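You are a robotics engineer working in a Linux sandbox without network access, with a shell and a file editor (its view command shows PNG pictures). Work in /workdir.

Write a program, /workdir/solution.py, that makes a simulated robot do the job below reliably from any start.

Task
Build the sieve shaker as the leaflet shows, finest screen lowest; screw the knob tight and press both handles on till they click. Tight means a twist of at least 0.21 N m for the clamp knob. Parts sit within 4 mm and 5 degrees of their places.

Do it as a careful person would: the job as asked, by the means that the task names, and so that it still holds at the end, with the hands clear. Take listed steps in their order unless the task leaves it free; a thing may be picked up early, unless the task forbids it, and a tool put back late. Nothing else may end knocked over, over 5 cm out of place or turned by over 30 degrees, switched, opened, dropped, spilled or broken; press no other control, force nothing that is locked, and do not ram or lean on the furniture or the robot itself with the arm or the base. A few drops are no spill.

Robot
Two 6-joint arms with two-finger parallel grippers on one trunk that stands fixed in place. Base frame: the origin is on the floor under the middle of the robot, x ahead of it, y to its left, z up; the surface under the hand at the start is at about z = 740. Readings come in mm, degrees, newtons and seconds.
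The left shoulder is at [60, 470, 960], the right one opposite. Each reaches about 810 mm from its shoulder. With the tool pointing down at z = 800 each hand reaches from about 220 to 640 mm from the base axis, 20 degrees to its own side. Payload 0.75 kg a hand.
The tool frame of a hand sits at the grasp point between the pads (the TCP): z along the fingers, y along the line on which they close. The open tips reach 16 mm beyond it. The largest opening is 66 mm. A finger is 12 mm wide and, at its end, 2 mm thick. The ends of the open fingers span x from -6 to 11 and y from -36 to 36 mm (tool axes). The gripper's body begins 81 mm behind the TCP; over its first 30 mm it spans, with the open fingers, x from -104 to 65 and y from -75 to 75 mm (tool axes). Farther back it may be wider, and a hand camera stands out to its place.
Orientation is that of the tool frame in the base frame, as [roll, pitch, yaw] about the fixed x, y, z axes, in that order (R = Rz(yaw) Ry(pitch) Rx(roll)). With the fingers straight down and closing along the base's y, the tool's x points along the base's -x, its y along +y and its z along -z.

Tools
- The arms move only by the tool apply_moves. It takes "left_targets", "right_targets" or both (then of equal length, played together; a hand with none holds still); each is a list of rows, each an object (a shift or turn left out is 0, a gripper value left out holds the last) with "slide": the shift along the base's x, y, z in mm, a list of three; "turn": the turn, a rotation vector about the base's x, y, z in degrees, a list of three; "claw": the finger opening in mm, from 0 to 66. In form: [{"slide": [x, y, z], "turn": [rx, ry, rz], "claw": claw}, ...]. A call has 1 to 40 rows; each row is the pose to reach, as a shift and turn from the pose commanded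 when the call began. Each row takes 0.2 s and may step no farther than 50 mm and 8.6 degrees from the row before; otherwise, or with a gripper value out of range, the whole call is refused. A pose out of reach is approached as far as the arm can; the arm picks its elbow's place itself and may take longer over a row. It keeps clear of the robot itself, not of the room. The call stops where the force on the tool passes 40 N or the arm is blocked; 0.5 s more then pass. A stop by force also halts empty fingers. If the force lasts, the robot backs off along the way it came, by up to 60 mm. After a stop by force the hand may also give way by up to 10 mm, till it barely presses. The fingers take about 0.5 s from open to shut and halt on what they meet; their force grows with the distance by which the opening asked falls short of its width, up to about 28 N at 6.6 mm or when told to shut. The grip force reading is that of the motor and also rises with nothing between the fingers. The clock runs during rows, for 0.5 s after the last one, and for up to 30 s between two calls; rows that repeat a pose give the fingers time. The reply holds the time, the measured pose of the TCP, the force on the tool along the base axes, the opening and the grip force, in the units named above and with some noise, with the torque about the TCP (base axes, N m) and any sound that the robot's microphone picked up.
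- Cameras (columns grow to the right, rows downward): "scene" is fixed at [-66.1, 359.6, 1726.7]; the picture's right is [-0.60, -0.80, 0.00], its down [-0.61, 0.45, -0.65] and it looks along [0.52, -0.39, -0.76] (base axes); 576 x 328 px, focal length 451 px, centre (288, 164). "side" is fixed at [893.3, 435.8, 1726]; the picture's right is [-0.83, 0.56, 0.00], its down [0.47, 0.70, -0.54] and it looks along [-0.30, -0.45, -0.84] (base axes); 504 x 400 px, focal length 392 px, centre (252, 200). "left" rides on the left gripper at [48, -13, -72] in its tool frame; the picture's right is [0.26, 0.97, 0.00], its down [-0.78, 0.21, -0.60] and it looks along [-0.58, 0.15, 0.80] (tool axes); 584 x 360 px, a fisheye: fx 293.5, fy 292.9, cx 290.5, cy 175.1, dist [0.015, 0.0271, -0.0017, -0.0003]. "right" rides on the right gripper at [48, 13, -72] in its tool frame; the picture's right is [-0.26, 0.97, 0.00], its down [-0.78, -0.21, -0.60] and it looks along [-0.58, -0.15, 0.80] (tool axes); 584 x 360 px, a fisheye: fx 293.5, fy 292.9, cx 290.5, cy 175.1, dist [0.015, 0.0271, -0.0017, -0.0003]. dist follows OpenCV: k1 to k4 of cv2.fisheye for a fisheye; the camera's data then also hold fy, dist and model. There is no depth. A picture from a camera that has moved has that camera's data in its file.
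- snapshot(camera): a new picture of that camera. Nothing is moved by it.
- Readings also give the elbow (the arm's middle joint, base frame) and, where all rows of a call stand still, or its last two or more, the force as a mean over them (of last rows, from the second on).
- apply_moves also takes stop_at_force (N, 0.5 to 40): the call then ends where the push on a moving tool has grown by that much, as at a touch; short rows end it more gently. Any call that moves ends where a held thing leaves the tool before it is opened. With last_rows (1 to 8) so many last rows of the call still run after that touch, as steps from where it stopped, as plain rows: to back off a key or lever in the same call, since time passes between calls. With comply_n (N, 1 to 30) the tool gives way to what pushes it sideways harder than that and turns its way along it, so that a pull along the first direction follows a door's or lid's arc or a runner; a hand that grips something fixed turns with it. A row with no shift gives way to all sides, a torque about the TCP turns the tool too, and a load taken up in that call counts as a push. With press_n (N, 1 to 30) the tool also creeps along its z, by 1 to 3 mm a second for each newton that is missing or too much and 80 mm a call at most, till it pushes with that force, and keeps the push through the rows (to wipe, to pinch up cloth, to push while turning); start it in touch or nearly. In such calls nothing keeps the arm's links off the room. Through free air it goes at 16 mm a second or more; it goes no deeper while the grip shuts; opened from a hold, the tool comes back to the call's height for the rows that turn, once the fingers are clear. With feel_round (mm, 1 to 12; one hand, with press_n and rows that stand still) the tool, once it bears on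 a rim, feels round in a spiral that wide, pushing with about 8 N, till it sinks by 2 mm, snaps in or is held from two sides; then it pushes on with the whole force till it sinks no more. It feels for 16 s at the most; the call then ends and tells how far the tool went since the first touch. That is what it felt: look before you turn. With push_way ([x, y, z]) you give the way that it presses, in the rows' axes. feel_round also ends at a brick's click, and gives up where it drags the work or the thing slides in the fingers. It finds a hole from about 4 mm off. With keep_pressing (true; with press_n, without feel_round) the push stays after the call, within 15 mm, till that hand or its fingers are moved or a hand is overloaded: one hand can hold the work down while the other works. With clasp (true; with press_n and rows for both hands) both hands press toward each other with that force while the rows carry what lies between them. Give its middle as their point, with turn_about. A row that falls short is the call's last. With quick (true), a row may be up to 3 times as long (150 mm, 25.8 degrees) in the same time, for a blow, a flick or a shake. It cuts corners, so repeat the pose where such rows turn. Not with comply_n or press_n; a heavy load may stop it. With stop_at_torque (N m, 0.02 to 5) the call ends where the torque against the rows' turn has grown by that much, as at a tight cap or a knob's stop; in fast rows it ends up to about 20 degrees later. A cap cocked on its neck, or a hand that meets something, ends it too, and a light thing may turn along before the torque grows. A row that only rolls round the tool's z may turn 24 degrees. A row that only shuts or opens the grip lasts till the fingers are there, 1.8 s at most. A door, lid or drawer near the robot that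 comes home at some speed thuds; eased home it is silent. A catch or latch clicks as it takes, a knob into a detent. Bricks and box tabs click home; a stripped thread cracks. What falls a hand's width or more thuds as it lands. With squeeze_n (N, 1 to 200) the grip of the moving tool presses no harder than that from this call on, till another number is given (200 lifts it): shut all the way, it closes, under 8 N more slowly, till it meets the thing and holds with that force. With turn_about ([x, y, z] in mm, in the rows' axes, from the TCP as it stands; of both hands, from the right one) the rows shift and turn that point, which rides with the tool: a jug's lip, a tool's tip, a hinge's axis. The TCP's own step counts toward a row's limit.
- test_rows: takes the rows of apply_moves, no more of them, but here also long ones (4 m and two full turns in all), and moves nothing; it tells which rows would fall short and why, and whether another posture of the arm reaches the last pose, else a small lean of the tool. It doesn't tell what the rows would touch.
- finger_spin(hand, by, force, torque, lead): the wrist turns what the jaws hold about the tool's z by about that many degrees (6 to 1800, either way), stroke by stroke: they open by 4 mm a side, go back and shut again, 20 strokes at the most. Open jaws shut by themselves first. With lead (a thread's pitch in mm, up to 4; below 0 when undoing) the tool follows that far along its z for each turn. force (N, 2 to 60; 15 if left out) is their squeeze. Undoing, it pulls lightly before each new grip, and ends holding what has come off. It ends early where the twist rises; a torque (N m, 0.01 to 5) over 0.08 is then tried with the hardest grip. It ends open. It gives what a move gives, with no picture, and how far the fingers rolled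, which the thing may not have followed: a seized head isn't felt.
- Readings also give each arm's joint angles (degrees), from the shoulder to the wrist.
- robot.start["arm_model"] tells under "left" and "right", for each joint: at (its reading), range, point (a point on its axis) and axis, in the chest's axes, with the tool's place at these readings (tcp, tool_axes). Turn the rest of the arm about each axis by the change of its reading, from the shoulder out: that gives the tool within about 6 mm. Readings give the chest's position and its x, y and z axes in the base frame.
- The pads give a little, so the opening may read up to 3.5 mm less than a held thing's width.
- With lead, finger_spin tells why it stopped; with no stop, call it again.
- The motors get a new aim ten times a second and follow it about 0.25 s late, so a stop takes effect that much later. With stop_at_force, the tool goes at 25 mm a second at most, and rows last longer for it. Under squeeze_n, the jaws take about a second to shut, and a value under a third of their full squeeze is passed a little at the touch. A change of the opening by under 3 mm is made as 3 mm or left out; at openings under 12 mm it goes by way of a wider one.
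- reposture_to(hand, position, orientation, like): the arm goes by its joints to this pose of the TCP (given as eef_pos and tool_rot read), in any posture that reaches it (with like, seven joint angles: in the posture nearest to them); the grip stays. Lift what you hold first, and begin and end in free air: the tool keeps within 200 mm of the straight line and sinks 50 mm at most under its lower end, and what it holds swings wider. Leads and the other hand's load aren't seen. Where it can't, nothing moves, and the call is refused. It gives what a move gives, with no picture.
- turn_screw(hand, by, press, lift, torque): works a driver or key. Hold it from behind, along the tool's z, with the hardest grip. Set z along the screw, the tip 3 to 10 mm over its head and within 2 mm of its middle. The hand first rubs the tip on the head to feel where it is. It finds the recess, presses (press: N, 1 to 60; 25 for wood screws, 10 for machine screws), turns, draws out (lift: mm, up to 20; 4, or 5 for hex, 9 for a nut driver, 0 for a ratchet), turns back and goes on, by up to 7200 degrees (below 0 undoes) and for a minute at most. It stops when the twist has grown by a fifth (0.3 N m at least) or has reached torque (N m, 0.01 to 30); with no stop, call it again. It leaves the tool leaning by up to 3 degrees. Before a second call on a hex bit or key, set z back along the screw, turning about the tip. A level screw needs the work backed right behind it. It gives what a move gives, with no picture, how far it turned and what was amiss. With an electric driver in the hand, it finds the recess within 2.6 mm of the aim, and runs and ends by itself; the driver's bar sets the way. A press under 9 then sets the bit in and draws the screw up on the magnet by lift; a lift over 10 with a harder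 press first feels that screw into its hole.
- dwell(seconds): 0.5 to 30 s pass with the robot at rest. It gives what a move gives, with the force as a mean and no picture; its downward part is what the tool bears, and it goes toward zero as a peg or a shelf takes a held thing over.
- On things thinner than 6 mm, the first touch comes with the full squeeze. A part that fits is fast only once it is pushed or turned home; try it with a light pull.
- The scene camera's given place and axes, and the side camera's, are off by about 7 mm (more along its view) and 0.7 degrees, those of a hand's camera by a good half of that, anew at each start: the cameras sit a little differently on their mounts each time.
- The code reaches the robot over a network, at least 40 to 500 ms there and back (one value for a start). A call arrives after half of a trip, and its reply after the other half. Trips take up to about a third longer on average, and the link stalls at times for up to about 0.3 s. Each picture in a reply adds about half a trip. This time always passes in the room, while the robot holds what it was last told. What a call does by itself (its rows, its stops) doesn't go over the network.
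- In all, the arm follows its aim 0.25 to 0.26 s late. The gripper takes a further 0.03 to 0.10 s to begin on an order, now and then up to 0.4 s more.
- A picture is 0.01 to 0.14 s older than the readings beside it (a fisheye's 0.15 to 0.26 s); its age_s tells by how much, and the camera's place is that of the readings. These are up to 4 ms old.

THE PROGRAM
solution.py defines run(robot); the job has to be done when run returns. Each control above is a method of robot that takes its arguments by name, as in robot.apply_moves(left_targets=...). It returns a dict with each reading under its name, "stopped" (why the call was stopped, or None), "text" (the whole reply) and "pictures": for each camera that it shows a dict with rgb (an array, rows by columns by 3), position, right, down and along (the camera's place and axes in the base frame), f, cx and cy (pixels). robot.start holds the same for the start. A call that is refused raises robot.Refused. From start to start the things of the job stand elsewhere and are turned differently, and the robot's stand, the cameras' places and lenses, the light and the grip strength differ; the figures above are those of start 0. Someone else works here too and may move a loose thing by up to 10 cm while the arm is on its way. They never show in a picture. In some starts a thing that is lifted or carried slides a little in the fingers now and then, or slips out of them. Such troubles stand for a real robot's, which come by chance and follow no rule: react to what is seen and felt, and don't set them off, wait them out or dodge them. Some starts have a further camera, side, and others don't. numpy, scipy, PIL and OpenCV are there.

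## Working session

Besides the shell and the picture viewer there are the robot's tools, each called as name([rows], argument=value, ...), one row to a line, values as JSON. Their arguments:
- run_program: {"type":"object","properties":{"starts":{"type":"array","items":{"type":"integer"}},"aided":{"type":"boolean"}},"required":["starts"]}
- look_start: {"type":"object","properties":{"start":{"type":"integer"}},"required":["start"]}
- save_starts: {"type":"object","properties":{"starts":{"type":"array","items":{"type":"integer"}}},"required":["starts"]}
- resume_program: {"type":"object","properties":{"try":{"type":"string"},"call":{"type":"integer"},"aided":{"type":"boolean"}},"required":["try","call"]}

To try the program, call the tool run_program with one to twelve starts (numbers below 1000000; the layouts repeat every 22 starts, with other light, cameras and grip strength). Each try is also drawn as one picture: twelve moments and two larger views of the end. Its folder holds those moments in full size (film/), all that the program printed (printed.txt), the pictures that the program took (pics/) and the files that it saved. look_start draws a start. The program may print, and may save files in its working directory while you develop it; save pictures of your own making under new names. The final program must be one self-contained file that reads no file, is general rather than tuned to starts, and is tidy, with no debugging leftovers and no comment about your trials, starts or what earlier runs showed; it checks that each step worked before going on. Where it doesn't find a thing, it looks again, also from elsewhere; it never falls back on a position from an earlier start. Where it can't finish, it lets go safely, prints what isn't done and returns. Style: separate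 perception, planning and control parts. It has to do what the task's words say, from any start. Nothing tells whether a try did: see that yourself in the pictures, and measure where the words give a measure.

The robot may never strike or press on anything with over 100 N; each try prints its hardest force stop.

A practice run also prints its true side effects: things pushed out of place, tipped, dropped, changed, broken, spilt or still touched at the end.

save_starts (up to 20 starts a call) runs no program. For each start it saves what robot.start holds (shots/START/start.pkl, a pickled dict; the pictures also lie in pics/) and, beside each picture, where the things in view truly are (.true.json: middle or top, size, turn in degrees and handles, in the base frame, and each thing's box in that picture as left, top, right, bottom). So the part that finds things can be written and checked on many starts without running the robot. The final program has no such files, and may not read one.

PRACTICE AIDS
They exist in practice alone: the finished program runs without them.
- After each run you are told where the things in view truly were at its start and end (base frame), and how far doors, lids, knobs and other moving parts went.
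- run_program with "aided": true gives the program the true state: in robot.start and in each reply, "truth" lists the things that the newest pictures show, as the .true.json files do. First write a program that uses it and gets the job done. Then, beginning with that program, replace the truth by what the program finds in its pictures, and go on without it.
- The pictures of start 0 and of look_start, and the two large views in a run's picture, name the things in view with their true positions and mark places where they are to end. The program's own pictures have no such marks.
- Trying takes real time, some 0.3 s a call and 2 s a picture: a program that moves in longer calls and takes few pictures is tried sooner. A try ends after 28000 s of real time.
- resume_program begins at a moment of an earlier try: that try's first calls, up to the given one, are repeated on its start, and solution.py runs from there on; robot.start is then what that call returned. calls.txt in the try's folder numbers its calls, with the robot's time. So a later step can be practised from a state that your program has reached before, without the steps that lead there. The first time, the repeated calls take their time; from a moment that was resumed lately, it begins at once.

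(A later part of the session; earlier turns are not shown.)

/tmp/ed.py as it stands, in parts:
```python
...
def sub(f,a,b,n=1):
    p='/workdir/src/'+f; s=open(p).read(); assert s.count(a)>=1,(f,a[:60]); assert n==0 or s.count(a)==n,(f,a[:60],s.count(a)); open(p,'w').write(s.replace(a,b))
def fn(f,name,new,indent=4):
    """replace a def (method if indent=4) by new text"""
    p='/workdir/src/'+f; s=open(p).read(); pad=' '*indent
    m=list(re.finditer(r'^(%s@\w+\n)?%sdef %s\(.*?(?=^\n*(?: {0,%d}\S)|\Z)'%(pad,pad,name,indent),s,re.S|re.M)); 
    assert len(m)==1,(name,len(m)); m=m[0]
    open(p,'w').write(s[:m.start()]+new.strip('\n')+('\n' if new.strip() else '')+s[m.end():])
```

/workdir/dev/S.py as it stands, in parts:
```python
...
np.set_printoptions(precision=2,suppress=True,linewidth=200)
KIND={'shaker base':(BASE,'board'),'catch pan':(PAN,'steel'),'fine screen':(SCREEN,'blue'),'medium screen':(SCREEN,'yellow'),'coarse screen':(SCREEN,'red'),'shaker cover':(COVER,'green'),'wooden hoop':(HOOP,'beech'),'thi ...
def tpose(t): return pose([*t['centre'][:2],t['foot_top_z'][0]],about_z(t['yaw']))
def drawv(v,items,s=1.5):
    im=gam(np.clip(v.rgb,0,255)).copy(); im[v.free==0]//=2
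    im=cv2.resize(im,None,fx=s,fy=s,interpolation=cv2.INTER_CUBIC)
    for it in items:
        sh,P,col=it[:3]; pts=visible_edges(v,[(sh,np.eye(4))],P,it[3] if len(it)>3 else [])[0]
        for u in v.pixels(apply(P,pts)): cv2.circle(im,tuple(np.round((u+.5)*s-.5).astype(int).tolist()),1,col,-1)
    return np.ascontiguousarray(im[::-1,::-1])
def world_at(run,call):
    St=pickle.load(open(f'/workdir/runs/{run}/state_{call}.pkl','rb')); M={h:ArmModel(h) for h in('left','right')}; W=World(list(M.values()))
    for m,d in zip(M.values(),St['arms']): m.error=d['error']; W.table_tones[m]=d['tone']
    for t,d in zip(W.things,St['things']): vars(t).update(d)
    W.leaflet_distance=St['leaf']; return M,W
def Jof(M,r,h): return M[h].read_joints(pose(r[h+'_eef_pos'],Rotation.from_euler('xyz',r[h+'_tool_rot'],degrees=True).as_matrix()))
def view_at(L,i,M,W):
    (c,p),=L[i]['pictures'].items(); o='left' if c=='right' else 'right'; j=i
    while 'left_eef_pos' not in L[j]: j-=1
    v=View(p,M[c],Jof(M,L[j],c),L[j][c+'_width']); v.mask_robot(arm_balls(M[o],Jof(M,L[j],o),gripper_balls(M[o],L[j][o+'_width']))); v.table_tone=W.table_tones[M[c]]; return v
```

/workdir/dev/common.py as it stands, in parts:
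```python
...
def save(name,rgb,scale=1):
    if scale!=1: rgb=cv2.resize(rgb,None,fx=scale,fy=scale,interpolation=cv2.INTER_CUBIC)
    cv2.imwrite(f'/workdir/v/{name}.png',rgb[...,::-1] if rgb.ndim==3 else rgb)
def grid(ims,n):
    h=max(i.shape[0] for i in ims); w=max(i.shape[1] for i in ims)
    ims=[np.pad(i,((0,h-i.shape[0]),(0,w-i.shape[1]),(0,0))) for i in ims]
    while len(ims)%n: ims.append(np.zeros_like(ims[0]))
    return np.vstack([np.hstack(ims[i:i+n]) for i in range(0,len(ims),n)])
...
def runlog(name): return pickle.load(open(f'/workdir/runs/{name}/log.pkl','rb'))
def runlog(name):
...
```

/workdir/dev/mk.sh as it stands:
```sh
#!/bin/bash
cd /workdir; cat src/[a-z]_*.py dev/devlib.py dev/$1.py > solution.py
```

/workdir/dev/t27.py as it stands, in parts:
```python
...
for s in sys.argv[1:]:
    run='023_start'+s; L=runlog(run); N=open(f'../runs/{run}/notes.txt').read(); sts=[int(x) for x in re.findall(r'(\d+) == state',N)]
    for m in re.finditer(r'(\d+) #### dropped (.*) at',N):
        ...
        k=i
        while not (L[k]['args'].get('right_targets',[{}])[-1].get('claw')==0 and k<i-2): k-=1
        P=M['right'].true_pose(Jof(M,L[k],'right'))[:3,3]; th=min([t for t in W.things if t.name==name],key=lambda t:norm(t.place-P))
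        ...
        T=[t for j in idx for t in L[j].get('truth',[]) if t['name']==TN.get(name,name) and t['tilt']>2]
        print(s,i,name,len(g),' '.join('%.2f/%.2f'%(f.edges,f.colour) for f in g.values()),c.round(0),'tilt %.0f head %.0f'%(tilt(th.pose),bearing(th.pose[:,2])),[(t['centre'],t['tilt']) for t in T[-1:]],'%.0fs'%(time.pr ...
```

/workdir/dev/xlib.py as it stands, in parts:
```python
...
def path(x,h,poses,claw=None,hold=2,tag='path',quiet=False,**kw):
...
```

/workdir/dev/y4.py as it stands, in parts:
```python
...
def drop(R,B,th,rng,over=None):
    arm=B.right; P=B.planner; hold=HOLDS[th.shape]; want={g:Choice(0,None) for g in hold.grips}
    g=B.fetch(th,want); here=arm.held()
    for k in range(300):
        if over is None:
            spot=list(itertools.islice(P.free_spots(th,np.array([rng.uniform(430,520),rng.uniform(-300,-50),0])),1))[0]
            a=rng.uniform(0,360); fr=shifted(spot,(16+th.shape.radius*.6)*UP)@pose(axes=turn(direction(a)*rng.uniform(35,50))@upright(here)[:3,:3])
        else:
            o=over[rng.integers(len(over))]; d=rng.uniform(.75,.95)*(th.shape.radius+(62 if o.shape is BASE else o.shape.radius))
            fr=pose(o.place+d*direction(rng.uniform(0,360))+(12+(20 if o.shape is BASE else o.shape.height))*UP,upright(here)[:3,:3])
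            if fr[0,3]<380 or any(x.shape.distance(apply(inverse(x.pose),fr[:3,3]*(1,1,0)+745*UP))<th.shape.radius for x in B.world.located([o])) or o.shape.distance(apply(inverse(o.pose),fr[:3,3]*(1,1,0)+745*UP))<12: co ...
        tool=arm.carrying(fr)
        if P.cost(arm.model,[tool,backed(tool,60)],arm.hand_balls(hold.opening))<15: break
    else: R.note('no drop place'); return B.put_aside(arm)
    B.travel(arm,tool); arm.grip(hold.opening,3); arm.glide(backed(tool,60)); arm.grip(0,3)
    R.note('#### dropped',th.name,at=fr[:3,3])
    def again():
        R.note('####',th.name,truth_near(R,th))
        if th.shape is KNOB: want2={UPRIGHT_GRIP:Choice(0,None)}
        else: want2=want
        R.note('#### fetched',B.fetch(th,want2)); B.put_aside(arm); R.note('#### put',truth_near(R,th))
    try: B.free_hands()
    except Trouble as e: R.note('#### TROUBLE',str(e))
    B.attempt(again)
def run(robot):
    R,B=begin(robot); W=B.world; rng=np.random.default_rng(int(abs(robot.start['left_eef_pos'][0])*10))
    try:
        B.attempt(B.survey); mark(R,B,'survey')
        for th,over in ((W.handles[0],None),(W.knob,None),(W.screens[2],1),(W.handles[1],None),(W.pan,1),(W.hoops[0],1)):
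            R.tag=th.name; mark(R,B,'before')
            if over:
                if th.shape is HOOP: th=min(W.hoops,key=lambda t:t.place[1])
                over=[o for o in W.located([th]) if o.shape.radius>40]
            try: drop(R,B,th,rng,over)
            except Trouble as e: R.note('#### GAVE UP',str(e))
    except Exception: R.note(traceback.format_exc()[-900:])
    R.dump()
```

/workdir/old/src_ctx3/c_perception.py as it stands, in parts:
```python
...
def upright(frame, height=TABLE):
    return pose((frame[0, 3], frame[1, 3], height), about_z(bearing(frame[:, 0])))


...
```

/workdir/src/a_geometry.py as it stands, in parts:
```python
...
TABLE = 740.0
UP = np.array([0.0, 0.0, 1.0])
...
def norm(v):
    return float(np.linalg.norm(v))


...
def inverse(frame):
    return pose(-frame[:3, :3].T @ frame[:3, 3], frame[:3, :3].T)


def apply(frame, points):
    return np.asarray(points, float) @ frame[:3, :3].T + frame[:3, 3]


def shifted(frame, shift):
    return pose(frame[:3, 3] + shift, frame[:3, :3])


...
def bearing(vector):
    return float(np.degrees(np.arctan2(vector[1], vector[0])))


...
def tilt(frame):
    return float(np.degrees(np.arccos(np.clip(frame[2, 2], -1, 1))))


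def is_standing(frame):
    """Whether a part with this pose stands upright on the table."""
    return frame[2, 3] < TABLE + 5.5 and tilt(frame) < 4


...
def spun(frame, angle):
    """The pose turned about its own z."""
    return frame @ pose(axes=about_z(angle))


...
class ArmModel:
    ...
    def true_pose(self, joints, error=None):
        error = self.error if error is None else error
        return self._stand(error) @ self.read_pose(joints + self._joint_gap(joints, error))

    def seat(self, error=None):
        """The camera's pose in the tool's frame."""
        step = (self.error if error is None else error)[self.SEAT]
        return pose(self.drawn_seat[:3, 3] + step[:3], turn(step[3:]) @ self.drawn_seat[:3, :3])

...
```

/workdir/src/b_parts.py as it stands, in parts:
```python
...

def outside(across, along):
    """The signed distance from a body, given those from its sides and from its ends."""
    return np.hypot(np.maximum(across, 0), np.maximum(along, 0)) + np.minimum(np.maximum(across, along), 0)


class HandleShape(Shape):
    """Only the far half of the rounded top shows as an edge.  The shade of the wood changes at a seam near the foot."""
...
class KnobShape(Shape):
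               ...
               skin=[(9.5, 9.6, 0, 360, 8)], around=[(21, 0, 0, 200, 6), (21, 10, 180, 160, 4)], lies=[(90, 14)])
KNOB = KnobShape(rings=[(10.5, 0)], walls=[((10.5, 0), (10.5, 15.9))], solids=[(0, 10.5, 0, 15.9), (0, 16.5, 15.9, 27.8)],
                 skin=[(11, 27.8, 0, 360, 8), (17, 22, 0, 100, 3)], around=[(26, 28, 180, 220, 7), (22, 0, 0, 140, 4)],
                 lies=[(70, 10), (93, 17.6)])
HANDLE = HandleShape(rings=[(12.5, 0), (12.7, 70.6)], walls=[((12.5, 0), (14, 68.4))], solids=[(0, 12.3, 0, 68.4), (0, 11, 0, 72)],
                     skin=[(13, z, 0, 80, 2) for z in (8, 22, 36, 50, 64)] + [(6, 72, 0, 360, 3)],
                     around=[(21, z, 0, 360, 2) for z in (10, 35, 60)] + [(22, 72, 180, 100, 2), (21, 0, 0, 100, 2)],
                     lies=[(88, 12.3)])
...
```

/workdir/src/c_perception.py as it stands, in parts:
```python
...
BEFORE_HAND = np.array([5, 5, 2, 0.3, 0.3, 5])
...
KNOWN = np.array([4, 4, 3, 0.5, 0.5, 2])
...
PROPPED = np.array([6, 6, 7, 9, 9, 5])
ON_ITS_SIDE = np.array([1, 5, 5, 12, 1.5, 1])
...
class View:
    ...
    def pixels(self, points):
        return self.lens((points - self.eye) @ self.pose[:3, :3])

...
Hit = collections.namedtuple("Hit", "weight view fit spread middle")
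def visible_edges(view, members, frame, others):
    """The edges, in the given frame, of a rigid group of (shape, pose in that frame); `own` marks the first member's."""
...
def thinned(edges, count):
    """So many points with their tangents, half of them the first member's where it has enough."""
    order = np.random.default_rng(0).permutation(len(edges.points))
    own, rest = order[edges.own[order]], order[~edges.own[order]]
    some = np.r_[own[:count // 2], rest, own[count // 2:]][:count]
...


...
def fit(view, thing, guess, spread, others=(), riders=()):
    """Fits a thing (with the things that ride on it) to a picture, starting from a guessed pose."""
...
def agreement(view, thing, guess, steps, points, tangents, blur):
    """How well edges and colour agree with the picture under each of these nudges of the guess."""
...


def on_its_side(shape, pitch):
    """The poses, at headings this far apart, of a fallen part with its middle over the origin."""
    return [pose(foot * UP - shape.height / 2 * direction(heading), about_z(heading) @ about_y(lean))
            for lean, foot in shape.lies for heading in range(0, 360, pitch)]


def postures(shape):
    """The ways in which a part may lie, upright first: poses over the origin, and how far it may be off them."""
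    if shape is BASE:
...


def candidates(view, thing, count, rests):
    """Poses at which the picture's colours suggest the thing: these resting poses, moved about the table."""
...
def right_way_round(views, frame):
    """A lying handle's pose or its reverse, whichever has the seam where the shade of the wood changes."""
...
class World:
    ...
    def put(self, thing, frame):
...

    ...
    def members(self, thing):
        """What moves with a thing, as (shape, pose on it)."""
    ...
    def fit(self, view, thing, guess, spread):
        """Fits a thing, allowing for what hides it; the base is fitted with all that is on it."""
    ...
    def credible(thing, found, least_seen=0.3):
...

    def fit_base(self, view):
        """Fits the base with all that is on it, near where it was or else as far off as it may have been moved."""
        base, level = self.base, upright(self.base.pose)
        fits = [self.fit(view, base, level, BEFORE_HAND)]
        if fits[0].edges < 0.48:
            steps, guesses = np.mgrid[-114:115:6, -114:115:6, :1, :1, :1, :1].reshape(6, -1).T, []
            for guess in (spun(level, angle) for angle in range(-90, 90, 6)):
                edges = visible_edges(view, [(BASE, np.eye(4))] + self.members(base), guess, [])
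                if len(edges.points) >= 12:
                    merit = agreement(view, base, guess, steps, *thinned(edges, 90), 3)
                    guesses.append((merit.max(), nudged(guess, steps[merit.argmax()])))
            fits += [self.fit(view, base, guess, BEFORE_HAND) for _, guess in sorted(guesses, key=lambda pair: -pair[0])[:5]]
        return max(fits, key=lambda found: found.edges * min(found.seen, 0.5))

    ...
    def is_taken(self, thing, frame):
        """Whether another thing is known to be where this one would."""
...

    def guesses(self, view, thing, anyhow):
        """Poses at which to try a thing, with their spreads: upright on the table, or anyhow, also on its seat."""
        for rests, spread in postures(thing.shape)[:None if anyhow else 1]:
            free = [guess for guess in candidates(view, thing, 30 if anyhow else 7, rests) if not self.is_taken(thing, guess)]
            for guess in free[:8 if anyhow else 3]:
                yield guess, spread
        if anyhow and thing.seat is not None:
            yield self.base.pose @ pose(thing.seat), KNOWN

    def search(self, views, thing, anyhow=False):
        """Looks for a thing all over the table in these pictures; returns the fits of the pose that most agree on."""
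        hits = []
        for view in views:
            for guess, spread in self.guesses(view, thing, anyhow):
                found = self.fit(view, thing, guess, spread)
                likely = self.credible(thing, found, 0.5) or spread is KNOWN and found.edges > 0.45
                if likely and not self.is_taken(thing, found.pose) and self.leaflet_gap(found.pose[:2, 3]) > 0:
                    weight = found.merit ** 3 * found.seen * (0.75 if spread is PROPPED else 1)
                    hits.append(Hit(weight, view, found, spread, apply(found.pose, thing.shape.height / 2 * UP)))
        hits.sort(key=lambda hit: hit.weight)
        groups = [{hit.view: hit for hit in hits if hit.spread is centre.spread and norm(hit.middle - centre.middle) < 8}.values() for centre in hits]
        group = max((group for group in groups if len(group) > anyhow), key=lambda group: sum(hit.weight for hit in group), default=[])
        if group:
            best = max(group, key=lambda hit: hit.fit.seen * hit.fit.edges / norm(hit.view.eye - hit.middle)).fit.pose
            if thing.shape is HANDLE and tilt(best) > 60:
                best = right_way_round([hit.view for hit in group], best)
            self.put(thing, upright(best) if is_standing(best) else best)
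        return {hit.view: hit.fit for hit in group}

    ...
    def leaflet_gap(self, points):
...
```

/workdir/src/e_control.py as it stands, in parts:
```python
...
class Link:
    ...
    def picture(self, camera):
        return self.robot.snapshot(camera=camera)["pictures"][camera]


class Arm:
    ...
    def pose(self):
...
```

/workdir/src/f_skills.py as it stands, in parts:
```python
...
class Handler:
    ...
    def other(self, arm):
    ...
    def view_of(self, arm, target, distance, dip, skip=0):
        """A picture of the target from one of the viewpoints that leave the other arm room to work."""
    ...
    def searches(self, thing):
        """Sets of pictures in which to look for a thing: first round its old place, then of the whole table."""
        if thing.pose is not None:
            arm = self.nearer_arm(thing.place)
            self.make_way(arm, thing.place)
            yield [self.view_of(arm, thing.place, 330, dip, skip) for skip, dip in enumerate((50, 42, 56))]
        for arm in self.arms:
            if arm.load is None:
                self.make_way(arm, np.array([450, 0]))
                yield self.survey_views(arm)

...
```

View /workdir/v/a.png

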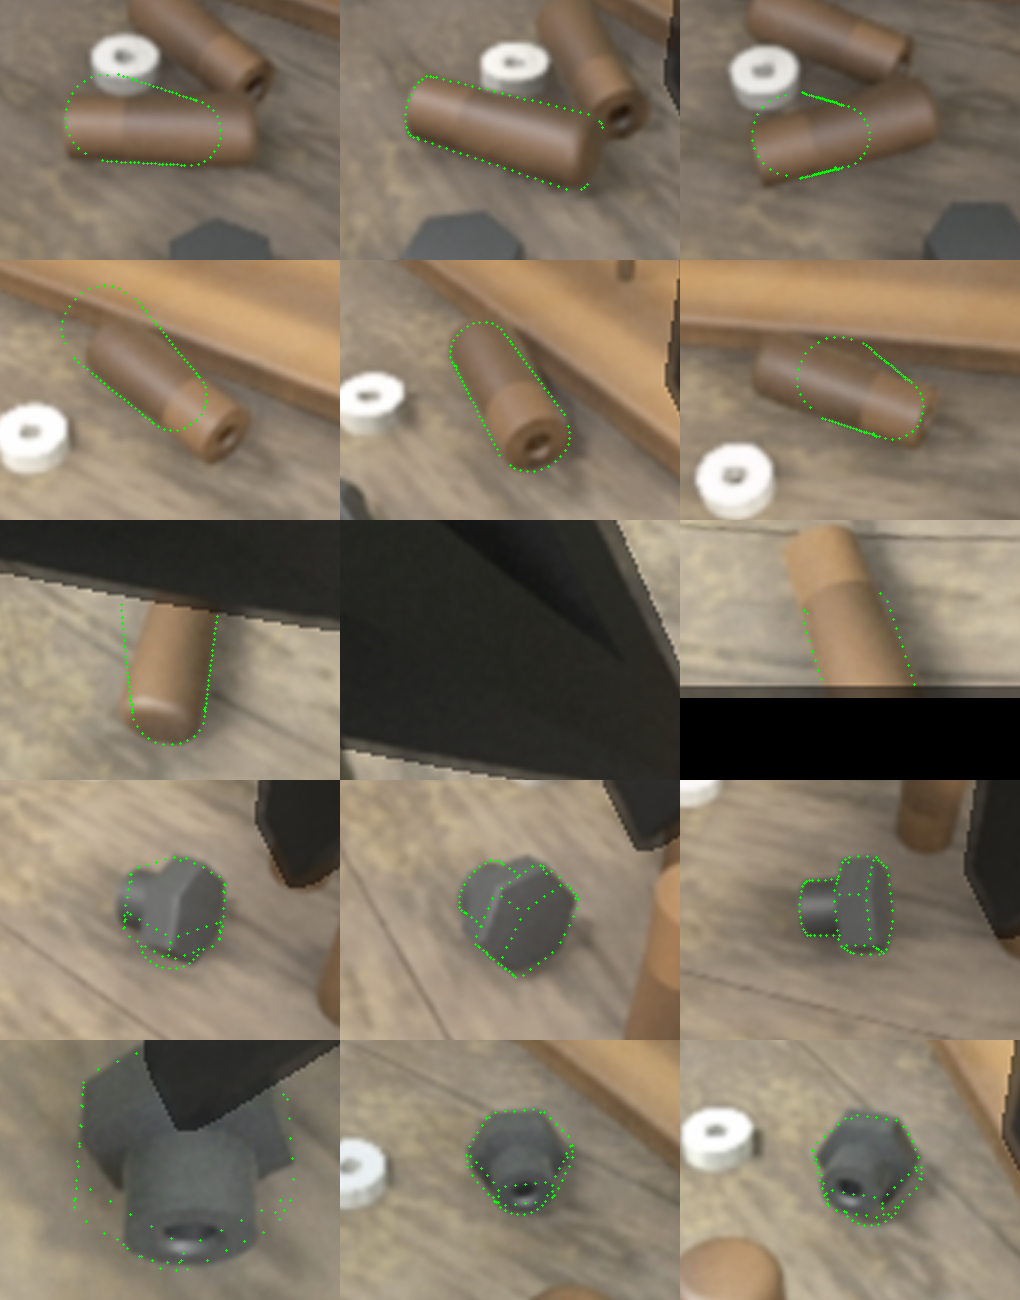

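```bash
cd /workdir; cat /tmp/ed.py; python - <<'E'
import sys
sys.path.insert(0,'/tmp'); from ed import *
P='/workdir/src/c_perception.py'
sub(P,'''def on_its_side(shape, pitch):''','''def sweep(view, thing, members, guesses, span, pitch):
    """These poses, each moved about the table to where it agrees best with the picture; the best first."""
    shifts, found = np.mgrid[-span:span + 1:pitch, -span:span + 1:pitch, :1].reshape(3, -1).T, []
    for guess in guesses:
        edges = visible_edges(view, [(thing.shape, np.eye(4))] + members, guess, [])
        if len(edges.points) >= 12:
            merit = agreement(view, thing, guess, np.c_[shifts @ guess[:3, :3], 0 * shifts], *thinned(edges, 90), pitch / 2)
            found.append((merit.max(), shifted(guess, shifts[merit.argmax()])))
    return [guess for _, guess in sorted(found, key=lambda pair: -pair[0])]


def on_its_side(shape, pitch):''')
fn(P,'fit_base','''    def fit_base(self, view):
        """Fits the base with all that is on it, near where it was or else as far off as it may have been moved."""
        base, level = self.base, upright(self.base.pose)
        fits = [self.fit(view, base, level, BEFORE_HAND)]
        if fits[0].edges < 0.48:
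            guesses = sweep(view, base, self.members(base), [spun(level, angle) for angle in range(-90, 90, 6)], 114, 6)
            fits += [self.fit(view, base, guess, BEFORE_HAND) for guess in guesses[:5]]
        return max(fits, key=lambda found: found.edges * min(found.seen, 0.5))
''')
fn(P,'guesses','''    def guesses(self, view, thing, anyhow):
        """Poses at which to try a thing, with their spreads: upright on the table, or anyhow, also on its seat."""
        for rests, spread in postures(thing.shape)[:None if anyhow else 1]:
            free = [guess for guess in candidates(view, thing, 30 if anyhow else 7, rests) if not self.is_taken(thing, guess)]
            for guess in free[:6 if anyhow else 3]:
                if spread is ON_ITS_SIDE:
                    spot = np.r_[middle_of(thing.shape, guess)[:2], TABLE]
                    yield from ((guess, spread) for guess in sweep(view, thing, [], [shifted(rest, spot) for rest in rests], 24, 3)[:2])
                else:
                    yield guess, spread
        if anyhow and thing.seat is not None:
            yield self.base.pose @ pose(thing.seat), KNOWN

    def hits(self, thing, tries):
        """Fits a thing for each view, guess and spread; keeps the fits that may be true, the best last."""
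        hits = []
        for view, guess, spread in tries:
            found = self.fit(view, thing, guess, spread)
            likely = self.credible(thing, found, 0.5) or spread is KNOWN and found.edges > 0.45
            if likely and not self.is_taken(thing, found.pose) and self.leaflet_gap(found.pose[:2, 3]) > 0:
                weight = found.merit ** 3 * found.seen * (0.75 if spread is PROPPED else 1)
                hits.append(Hit(weight, view, found, spread, middle_of(thing.shape, found.pose)))
        return sorted(hits, key=lambda hit: hit.weight)
''')
fn(P,'search','''    def search(self, views, thing, anyhow=False):
        """Looks for a thing all over the table in these pictures; returns the fits of the pose that most agree on."""
        def agree(one, other):
            return one.spread is other.spread and norm(one.middle - other.middle) < 8 and tilt(inverse(one.fit.pose) @ other.fit.pose) < 15

        hits = self.hits(thing, [(view, *guess) for view in views for guess in self.guesses(view, thing, anyhow)])
        if anyhow:
            hits += self.hits(thing, [(view, hit.fit.pose, hit.spread) for hit in hits[-8:] for view in views if view is not hit.view])
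            hits.sort(key=lambda hit: hit.weight)
        groups = [{hit.view: hit for hit in hits if agree(hit, centre)}.values() for centre in hits]
        group = max((group for group in groups if len(group) > anyhow), key=lambda group: sum(hit.weight for hit in group), default=[])
        if group:
            best = max(group, key=lambda hit: hit.fit.seen * hit.fit.edges / norm(hit.view.eye - hit.middle)).fit.pose
            if thing.shape is HANDLE and tilt(best) > 60:
                best = right_way_round([hit.view for hit in group], best)
            self.put(thing, upright(best) if is_standing(best) else best)
        return {hit.view: hit.fit for hit in group}
''')
P='/workdir/src/b_parts.py'
sub(P,'''def outside(across, along):''','''def middle_of(shape, frame):
    return apply(frame, shape.height / 2 * UP)


def outside(across, along):''')
sub(P,'KNOB = KnobShape(rings=[(10.5, 0)],','KNOB = KnobShape(rings=[(10.5, 0), (4.2, 0)],')
sub(P,'HANDLE = HandleShape(rings=[(12.5, 0), (12.7, 70.6)],','HANDLE = HandleShape(rings=[(12.5, 0), (12.7, 70.6), (4.2, 0)],')
E
cd dev; python t27.py 13 14 & python t27.py 15 16; wait
```

```text
import re
def sub(f,a,b,n=1):
    p='/workdir/src/'+f; s=open(p).read(); assert s.count(a)>=1,(f,a[:60]); assert n==0 or s.count(a)==n,(f,a[:60],s.count(a)); open(p,'w').write(s.replace(a,b))
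def fn(f,name,new,indent=4):
    """replace a def (method if indent=4) by new text"""
    p='/workdir/src/'+f; s=open(p).read(); pad=' '*indent
    m=list(re.finditer(r'^(%s@\w+\n)?%sdef %s\(.*?(?=^\n*(?: {0,%d}\S)|\Z)'%(pad,pad,name,indent),s,re.S|re.M)); 
    assert len(m)==1,(name,len(m)); m=m[0]
    open(p,'w').write(s[:m.start()]+new.strip('\n')+('\n' if new.strip() else '')+s[m.end():])
15 37 handle 0  [ 390. -105.  776.] tilt 0 head 0 [([312.0, -150.0, 754.0], 87)] 6s
15 260 knob 2 0.35/0.97 0.43/0.98 [ 490. -116.  754.] tilt 0 head 0 [([485.0, -114.0, 757.0], 93)] 7s
15 399 coarse screen 3 0.69/0.66 0.73/0.78 0.73/0.94 [ 604. -527.  755.] tilt 0 head 0 [([597.0, -522.0, 763.0], 7)] 2s
15 433 handle 3 0.71/0.40 0.68/0.49 0.68/0.72 [ 315. -150.  754.] tilt 88 head -150 [([462.0, -84.0, 754.0], 88)] 6s
15 514 pan 3 0.57/0.68 0.50/0.77 0.55/0.72 [ 426. -627.  755.] tilt 0 head 0 [] 2s
15 553 hoop 0  [ 478. -531.  755.] tilt 0 head 0 [([532.0, -71.0, 779.0], 5)] 2s
16 37 handle 2 0.68/0.61 0.68/0.68 [ 403. -225.  754.] tilt 92 head -38 [([509.0, -186.0, 754.0], 87)] 5s
16 75 coarse screen 3 0.74/0.89 0.74/0.91 0.77/0.99 [ 553. -299.  755.] tilt 0 head 0 [([551.0, -298.0, 762.0], 6)] 2s
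16 112 pan 3 0.53/0.65 0.53/0.66 0.55/0.69 [ 500. -594.  760.] tilt 16 head -74 [([497.0, -587.0, 771.0], 18)] 2s
16 145 hoop 0  [ 452. -499.  755.] tilt 0 head 0 [([607.0, -577.0, 764.0], 10)] 2s
13 37 handle 2 0.71/0.45 0.77/0.63 [488. -80. 753.] tilt 92 head 71 [([490.0, -80.0, 754.0], 87)] 6s
13 77 knob 0  [ 429. -135.  754.] tilt 0 head 0 [([480.0, -176.0, 755.0], 70)] 9s
13 168 coarse screen 2 0.76/0.83 0.76/0.98 [ 459. -600.  771.] tilt 15 head -59 [([458.0, -600.0, 771.0], 15)] 2s
13 200 handle 0  [ 446. -214.  776.] tilt 0 head 0 [([440.0, -102.0, 754.0], 87)] 5s
13 318 pan 3 0.51/0.67 0.58/0.67 0.59/0.64 [ 488. -556.  763.] tilt 19 head -33 [([478.0, -555.0, 773.0], 20)] 2s
13 351 hoop 3 0.83/0.63 0.74/0.81 0.80/0.77 [389. 119. 770.] tilt 17 head 93 [([390.0, 119.0, 770.0], 17)] 2s
14 38 handle 2 0.72/0.57 0.75/0.68 [ 429. -242.  753.] tilt 92 head 21 [([430.0, -242.0, 754.0], 87)] 5s
14 72 knob 2 0.42/0.97 0.45/0.99 [ 388. -171.  757.] tilt 93 head -72 [([388.0, -169.0, 755.0], 71)] 7s
14 153 coarse screen 3 0.72/0.82 0.74/0.87 0.72/0.85 [ 697. -617.  755.] tilt 0 head 0 [([683.0, -621.0, 764.0], 8)] 2s
14 187 handle 0  [ 450. -189.  776.] tilt 0 head 0 [([486.0, -113.0, 754.0], 87)] 5s
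14 417 pan 0  [397. 119. 755.] tilt 0 head 0 [([553.0, -485.0, 771.0], 18)] 2s
14 477 hoop 3 0.78/0.85 0.79/0.88 0.82/0.90 [ 728. -390.  760.] tilt 6 head -36 [([725.0, -394.0, 761.0], 6)] 2sTraceback (most recent call last):
  File "<stdin>", line 4, in <module>
  File "/tmp/ed.py", line 3, in sub
    p='/workdir/src/'+f; s=open(p).read(); assert s.count(a)>=1,(f,a[:60]); assert n==0 or s.count(a)==n,(f,a[:60],s.count(a)); open(p,'w').write(s.replace(a,b))
                           ~~~~^^^
FileNotFoundError: [Errno 2] No such file or directory: '/workdir/src//workdir/src/c_perception.py'
```

```bash
cd /workdir; python - <<'E'
import sys
sys.path.insert(0,'/tmp'); from ed import *
P='c_perception.py'
sub(P,'''def on_its_side(shape, pitch):''','''def sweep(view, thing, members, guesses, span, pitch):
    """These poses, each moved about the table to where it agrees best with the picture; the best first."""
    shifts, found = np.mgrid[-span:span + 1:pitch, -span:span + 1:pitch, :1].reshape(3, -1).T, []
    for guess in guesses:
        edges = visible_edges(view, [(thing.shape, np.eye(4))] + members, guess, [])
        if len(edges.points) >= 12:
            merit = agreement(view, thing, guess, np.c_[shifts @ guess[:3, :3], 0 * shifts], *thinned(edges, 90), pitch / 2)
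            found.append((merit.max(), shifted(guess, shifts[merit.argmax()])))
    return [guess for _, guess in sorted(found, key=lambda pair: -pair[0])]


def on_its_side(shape, pitch):''')
fn(P,'fit_base','''    def fit_base(self, view):
        """Fits the base with all that is on it, near where it was or else as far off as it may have been moved."""
        base, level = self.base, upright(self.base.pose)
        fits = [self.fit(view, base, level, BEFORE_HAND)]
        if fits[0].edges < 0.48:
            guesses = sweep(view, base, self.members(base), [spun(level, angle) for angle in range(-90, 90, 6)], 114, 6)
            fits += [self.fit(view, base, guess, BEFORE_HAND) for guess in guesses[:5]]
        return max(fits, key=lambda found: found.edges * min(found.seen, 0.5))
''')
fn(P,'guesses','''    def guesses(self, view, thing, anyhow):
        """Poses at which to try a thing, with their spreads: upright on the table, or anyhow, also on its seat."""
        for rests, spread in postures(thing.shape)[:None if anyhow else 1]:
            free = [guess for guess in candidates(view, thing, 30 if anyhow else 7, rests) if not self.is_taken(thing, guess)]
            for guess in free[:6 if anyhow else 3]:
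                if spread is ON_ITS_SIDE:
                    spot = np.r_[middle_of(thing.shape, guess)[:2], TABLE]
                    yield from ((guess, spread) for guess in sweep(view, thing, [], [shifted(rest, spot) for rest in rests], 24, 3)[:2])
                else:
                    yield guess, spread
        if anyhow and thing.seat is not None:
            yield self.base.pose @ pose(thing.seat), KNOWN

    def hits(self, thing, tries):
        """Fits a thing for each view, guess and spread; keeps the fits that may be true, the best last."""
        hits = []
        for view, guess, spread in tries:
            found = self.fit(view, thing, guess, spread)
            likely = self.credible(thing, found, 0.5) or spread is KNOWN and found.edges > 0.45
            if likely and not self.is_taken(thing, found.pose) and self.leaflet_gap(found.pose[:2, 3]) > 0:
                weight = found.merit ** 3 * found.seen * (0.75 if spread is PROPPED else 1)
                hits.append(Hit(weight, view, found, spread, middle_of(thing.shape, found.pose)))
        return sorted(hits, key=lambda hit: hit.weight)
''')
fn(P,'search','''    def search(self, views, thing, anyhow=False):
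        """Looks for a thing all over the table in these pictures; returns the fits of the pose that most agree on."""
        def agree(one, other):
            return one.spread is other.spread and norm(one.middle - other.middle) < 8 and tilt(inverse(one.fit.pose) @ other.fit.pose) < 15

        hits = self.hits(thing, [(view, *guess) for view in views for guess in self.guesses(view, thing, anyhow)])
        if anyhow:
            hits += self.hits(thing, [(view, hit.fit.pose, hit.spread) for hit in hits[-8:] for view in views if view is not hit.view])
            hits.sort(key=lambda hit: hit.weight)
        groups = [{hit.view: hit for hit in hits if agree(hit, centre)}.values() for centre in hits]
        group = max((group for group in groups if len(group) > anyhow), key=lambda group: sum(hit.weight for hit in group), default=[])
        if group:
            best = max(group, key=lambda hit: hit.fit.seen * hit.fit.edges / norm(hit.view.eye - hit.middle)).fit.pose
            if thing.shape is HANDLE and tilt(best) > 60:
                best = right_way_round([hit.view for hit in group], best)
            self.put(thing, upright(best) if is_standing(best) else best)
        return {hit.view: hit.fit for hit in group}
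''')
P='b_parts.py'
sub(P,'''def outside(across, along):''','''def middle_of(shape, frame):
    return apply(frame, shape.height / 2 * UP)


def outside(across, along):''')
sub(P,'KNOB = KnobShape(rings=[(10.5, 0)],','KNOB = KnobShape(rings=[(10.5, 0), (4.2, 0)],')
sub(P,'HANDLE = HandleShape(rings=[(12.5, 0), (12.7, 70.6)],','HANDLE = HandleShape(rings=[(12.5, 0), (12.7, 70.6), (4.2, 0)],')
E
cd dev; python t27.py 13 14 > /tmp/o1 & python t27.py 15 16 > /tmp/o2; wait; cat /tmp/o1 /tmp/o2
```

```text
13 37 handle 3 0.64/0.41 0.73/0.45 0.73/0.62 [488. -80. 754.] tilt 92 head 71 [([490.0, -80.0, 754.0], 87)] 7s
13 77 knob 3 0.44/0.27 0.56/0.26 0.48/0.98 [ 480. -174.  754.] tilt 70 head -156 [([480.0, -176.0, 755.0], 70)] 11s
13 168 coarse screen 3 0.76/0.83 0.78/0.99 0.76/0.98 [ 459. -600.  771.] tilt 15 head -59 [([458.0, -600.0, 771.0], 15)] 3s
13 200 handle 3 0.60/0.14 0.64/0.09 0.50/0.42 [ 438. -102.  754.] tilt 87 head -56 [([440.0, -102.0, 754.0], 87)] 7s
13 318 pan 3 0.51/0.67 0.58/0.67 0.59/0.64 [ 488. -556.  764.] tilt 19 head -33 [([478.0, -555.0, 773.0], 20)] 2s
13 351 hoop 3 0.83/0.63 0.74/0.81 0.80/0.78 [389. 119. 770.] tilt 17 head 93 [([390.0, 119.0, 770.0], 17)] 2s
14 38 handle 3 0.71/0.47 0.72/0.56 0.75/0.68 [ 429. -242.  753.] tilt 91 head 21 [([430.0, -242.0, 754.0], 87)] 7s
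14 72 knob 3 0.43/0.96 0.52/0.94 0.59/0.95 [ 388. -167.  754.] tilt 70 head -83 [([388.0, -169.0, 755.0], 71)] 11s
14 153 coarse screen 3 0.80/0.99 0.79/0.99 0.77/0.99 [ 688. -618.  763.] tilt 8 head -92 [([683.0, -621.0, 764.0], 8)] 2s
14 187 handle 3 0.58/0.35 0.61/0.43 0.63/0.48 [ 485. -113.  753.] tilt 91 head 78 [([486.0, -113.0, 754.0], 87)] 7s
14 417 pan 3 0.48/0.62 0.55/0.59 0.61/0.70 [ 563. -485.  765.] tilt 18 head 22 [([553.0, -485.0, 771.0], 18)] 2s
14 477 hoop 3 0.78/0.86 0.79/0.88 0.82/0.90 [ 728. -390.  759.] tilt 6 head -37 [([725.0, -394.0, 761.0], 6)] 2s
15 37 handle 2 0.76/0.39 0.77/0.68 [ 315. -151.  754.] tilt 88 head -150 [([312.0, -150.0, 754.0], 87)] 7s
15 260 knob 3 0.37/0.84 0.53/0.93 0.51/0.98 [ 501. -104.  750.] tilt 68 head -129 [([485.0, -114.0, 757.0], 93)] 10s
15 399 coarse screen 3 0.70/0.69 0.74/0.78 0.73/0.94 [ 603. -527.  755.] tilt 0 head 0 [([597.0, -522.0, 763.0], 7)] 2s
15 433 handle 3 0.71/0.40 0.70/0.50 0.68/0.72 [ 316. -150.  754.] tilt 88 head -149 [([462.0, -84.0, 754.0], 88)] 7s
15 514 pan 3 0.57/0.68 0.50/0.77 0.55/0.72 [ 426. -627.  755.] tilt 0 head 0 [] 2s
15 553 hoop 3 0.79/0.59 0.78/0.72 0.77/0.86 [538. -73. 780.] tilt 5 head -10 [([532.0, -71.0, 779.0], 5)] 2s
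16 37 handle 3 0.66/0.20 0.69/0.61 0.68/0.68 [ 402. -226.  753.] tilt 92 head -29 [([509.0, -186.0, 754.0], 87)] 7s
16 75 coarse screen 3 0.75/0.89 0.75/0.99 0.77/0.99 [ 552. -299.  755.] tilt 0 head 0 [([551.0, -298.0, 762.0], 6)] 2s
16 112 pan 3 0.53/0.66 0.52/0.69 0.56/0.70 [ 498. -592.  764.] tilt 16 head -69 [([497.0, -587.0, 771.0], 18)] 2s
16 145 hoop 3 0.82/0.87 0.83/0.86 0.83/0.86 [ 602. -580.  763.] tilt 10 head -126 [([607.0, -577.0, 764.0], 10)] 2s
```

```bash
cd /workdir/dev; cat > t28.py <<'E'
from S import *
import re
out=[]
for a in sys.argv[1:]:
    s,i=a.split(':'); i=int(i)
    run='023_start'+s; L=runlog(run); N=open(f'../runs/{run}/notes.txt').read(); sts=[int(x) for x in re.findall(r'(\d+) == state',N)]
    name=re.search(r'\n%d #### dropped (.*) at'%i,N)[1]
    M,W=world_at(run,max(x for x in sts if x<i))
    idx=[j for j in range(i,i+12) if L[j]['call']=='snapshot'][:3]; views=[view_at(L,j,M,W) for j in idx]
    k=i
    while not (L[k]['args'].get('right_targets',[{}])[-1].get('claw')==0 and k<i-2): k-=1
    P=M['right'].true_pose(Jof(M,L[k],'right'))[:3,3]; th=min([t for t in W.things if t.name==name],key=lambda t:norm(t.place-P))
    TN={'pan':'catch pan','hoop':'wooden hoop','knob':'clamp knob','handle':'wooden handle'}
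    print(a,name,[(t['centre'],t['tilt']) for j in idx for t in L[j].get('truth',[]) if t['name']==TN.get(name,name)])
    H=[]; h0=W.hits
    def hits(*a): r=h0(*a); H.extend(r); return r
    W.hits=hits; g=W.search(views,th,True)
    for h in sorted(H,key=lambda h:-h.weight)[:10]: print('  ',views.index(h.view),h.spread[0],'w%.2f e%.2f c%.2f s%.2f'%(h.weight,h.fit.edges,h.fit.colour,h.fit.seen),h.middle.round(0),'tilt %.0f head %.0f'%(tilt(h.fit.pose),bearing(h.fit.pose[:,2])))
    for v in views:
        S_=3 if th.shape.radius<30 else 1.5; c=middle_of(th.shape,th.pose)
        im=drawv(v,[(th.shape,g[v].pose,(0,255,0))] if v in g else [],S_)[::-1,::-1]; u=(v.pixels(c)*S_).astype(int); im=np.pad(im,((200,200),(200,200),(0,0)))
        out.append(np.ascontiguousarray(im[u[1]+200-130:u[1]+200+130,u[0]+200-170:u[0]+200+170][::-1,::-1]))
save('a',grid(out,3))
E
python t28.py 15:260 15:399 16:75
```

```text
15:260 knob [([485.0, -114.0, 757.0], 93), ([485.0, -114.0, 757.0], 93), ([485.0, -114.0, 757.0], 93)]
   2 1.0 w0.99 e0.53 c0.93 s1.00 [ 501. -104.  750.] tilt 68 head -129
   1 1.0 w0.98 e0.51 c0.98 s1.00 [ 498. -108.  754.] tilt 69 head -130
   1 1.0 w0.98 e0.50 c0.98 s1.00 [ 498. -107.  754.] tilt 70 head -131
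   2 1.0 w0.95 e0.50 c0.96 s1.00 [ 499. -109.  755.] tilt 70 head -140
   1 1.0 w0.95 e0.50 c0.96 s1.00 [ 498. -107.  754.] tilt 69 head -134
   1 1.0 w0.94 e0.50 c0.97 s1.00 [ 498. -108.  754.] tilt 70 head -133
   2 1.0 w0.94 e0.50 c0.95 s1.00 [ 499. -108.  753.] tilt 69 head -136
   1 1.0 w0.93 e0.49 c0.97 s1.00 [ 498. -108.  755.] tilt 70 head -135
   1 1.0 w0.93 e0.49 c0.97 s1.00 [ 498. -108.  755.] tilt 70 head -134
   2 1.0 w0.90 e0.51 c0.91 s1.00 [ 499. -108.  753.] tilt 69 head -136
15:399 coarse screen [([597.0, -522.0, 763.0], 7), ([597.0, -522.0, 763.0], 7), ([597.0, -522.0, 763.0], 7)]
   2 5.0 w1.42 e0.73 c0.94 s0.81 [ 601. -528.  755.] tilt 0 head 116
   2 5.0 w1.41 e0.74 c0.94 s0.80 [ 600. -528.  755.] tilt 0 head 66
   2 5.0 w1.40 e0.74 c0.92 s0.81 [ 600. -528.  756.] tilt 0 head -124
   0 5.0 w1.31 e0.74 c0.78 s0.91 [ 603. -527.  756.] tilt 0 head -82
   0 5.0 w1.29 e0.73 c0.78 s0.91 [ 603. -527.  756.] tilt 0 head 68
   0 5.0 w1.29 e0.73 c0.78 s0.91 [ 604. -527.  755.] tilt 0 head 55
   0 6 w1.16 e0.78 c0.84 s0.89 [ 597. -526.  763.] tilt 8 head -174
   0 6 w1.16 e0.78 c0.84 s0.89 [ 597. -526.  763.] tilt 8 head -174
   0 6 w1.16 e0.78 c0.84 s0.89 [ 597. -526.  763.] tilt 8 head -174
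   2 6 w1.15 e0.78 c0.92 s0.81 [ 597. -525.  763.] tilt 7 head -176
16:75 coarse screen [([551.0, -298.0, 762.0], 6), ([551.0, -298.0, 762.0], 6), ([551.0, -298.0, 762.0], 6)]
   0 5.0 w2.03 e0.77 c0.99 s1.00 [ 552. -299.  756.] tilt 0 head 138
   0 5.0 w2.02 e0.77 c0.99 s1.00 [ 553. -299.  755.] tilt 0 head 32
   0 5.0 w1.96 e0.76 c0.99 s1.00 [ 550. -300.  756.] tilt 0 head 176
   2 5.0 w1.92 e0.75 c0.99 s1.00 [ 550. -301.  756.] tilt 0 head 150
   2 5.0 w1.72 e0.74 c0.91 s1.00 [ 550. -301.  756.] tilt 0 head 172
   2 5.0 w1.69 e0.74 c0.91 s1.00 [ 550. -301.  756.] tilt 0 head 136
   1 5.0 w1.66 e0.75 c0.89 s0.98 [ 552. -298.  756.] tilt 0 head 178
   0 6 w1.66 e0.81 c0.99 s1.00 [ 548. -301.  761.] tilt 6 head 160
   0 6 w1.66 e0.81 c0.99 s1.00 [ 548. -301.  761.] tilt 6 head 160
   0 6 w1.66 e0.81 c0.99 s1.00 [ 548. -301.  761.] tilt 6 head 160
```

View /workdir/v/a.png

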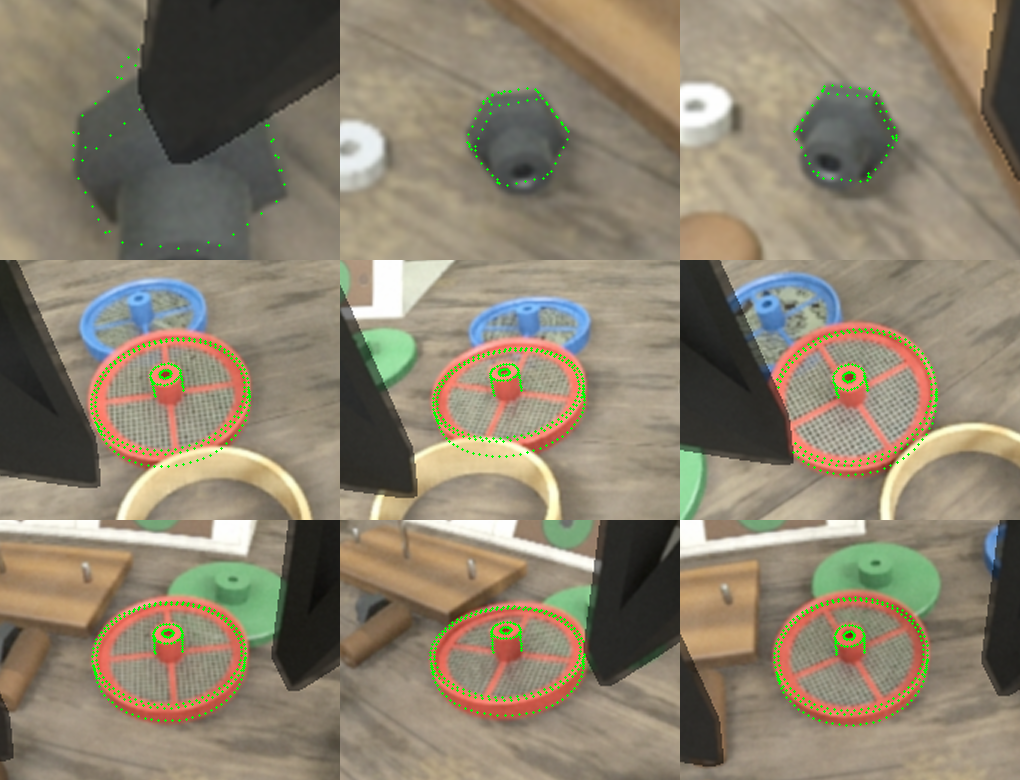

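```bash
cd /workdir; python - <<'E'
import sys
sys.path.insert(0,'/tmp'); from ed import *
sub('f_skills.py','''yield [self.view_of(arm, thing.place, 330, dip, skip) for skip, dip in enumerate((50, 42, 56))]''','''yield [self.view_of(arm, thing.place, 330, dip, skip) for skip, dip in ((3, 44), (0, 64), (4, 50))]''')
s=open('/workdir/dev/y4.py').read()
s=s.replace("((W.handles[0],None),(W.knob,None),(W.screens[2],1),(W.handles[1],None),(W.pan,1),(W.hoops[0],1))","((W.knob,None),(W.handles[0],None),(W.washer,None),(W.knob,None),(W.handles[1],None),(W.knob,None))")
s=s.replace("rng.uniform(35,50)","rng.uniform(25,50)")
open('/workdir/dev/y4.py','w').write(s)
E
dev/mk.sh y4; python -c "import ast;ast.parse(open('solution.py').read())"
```

```text
(no output)
```

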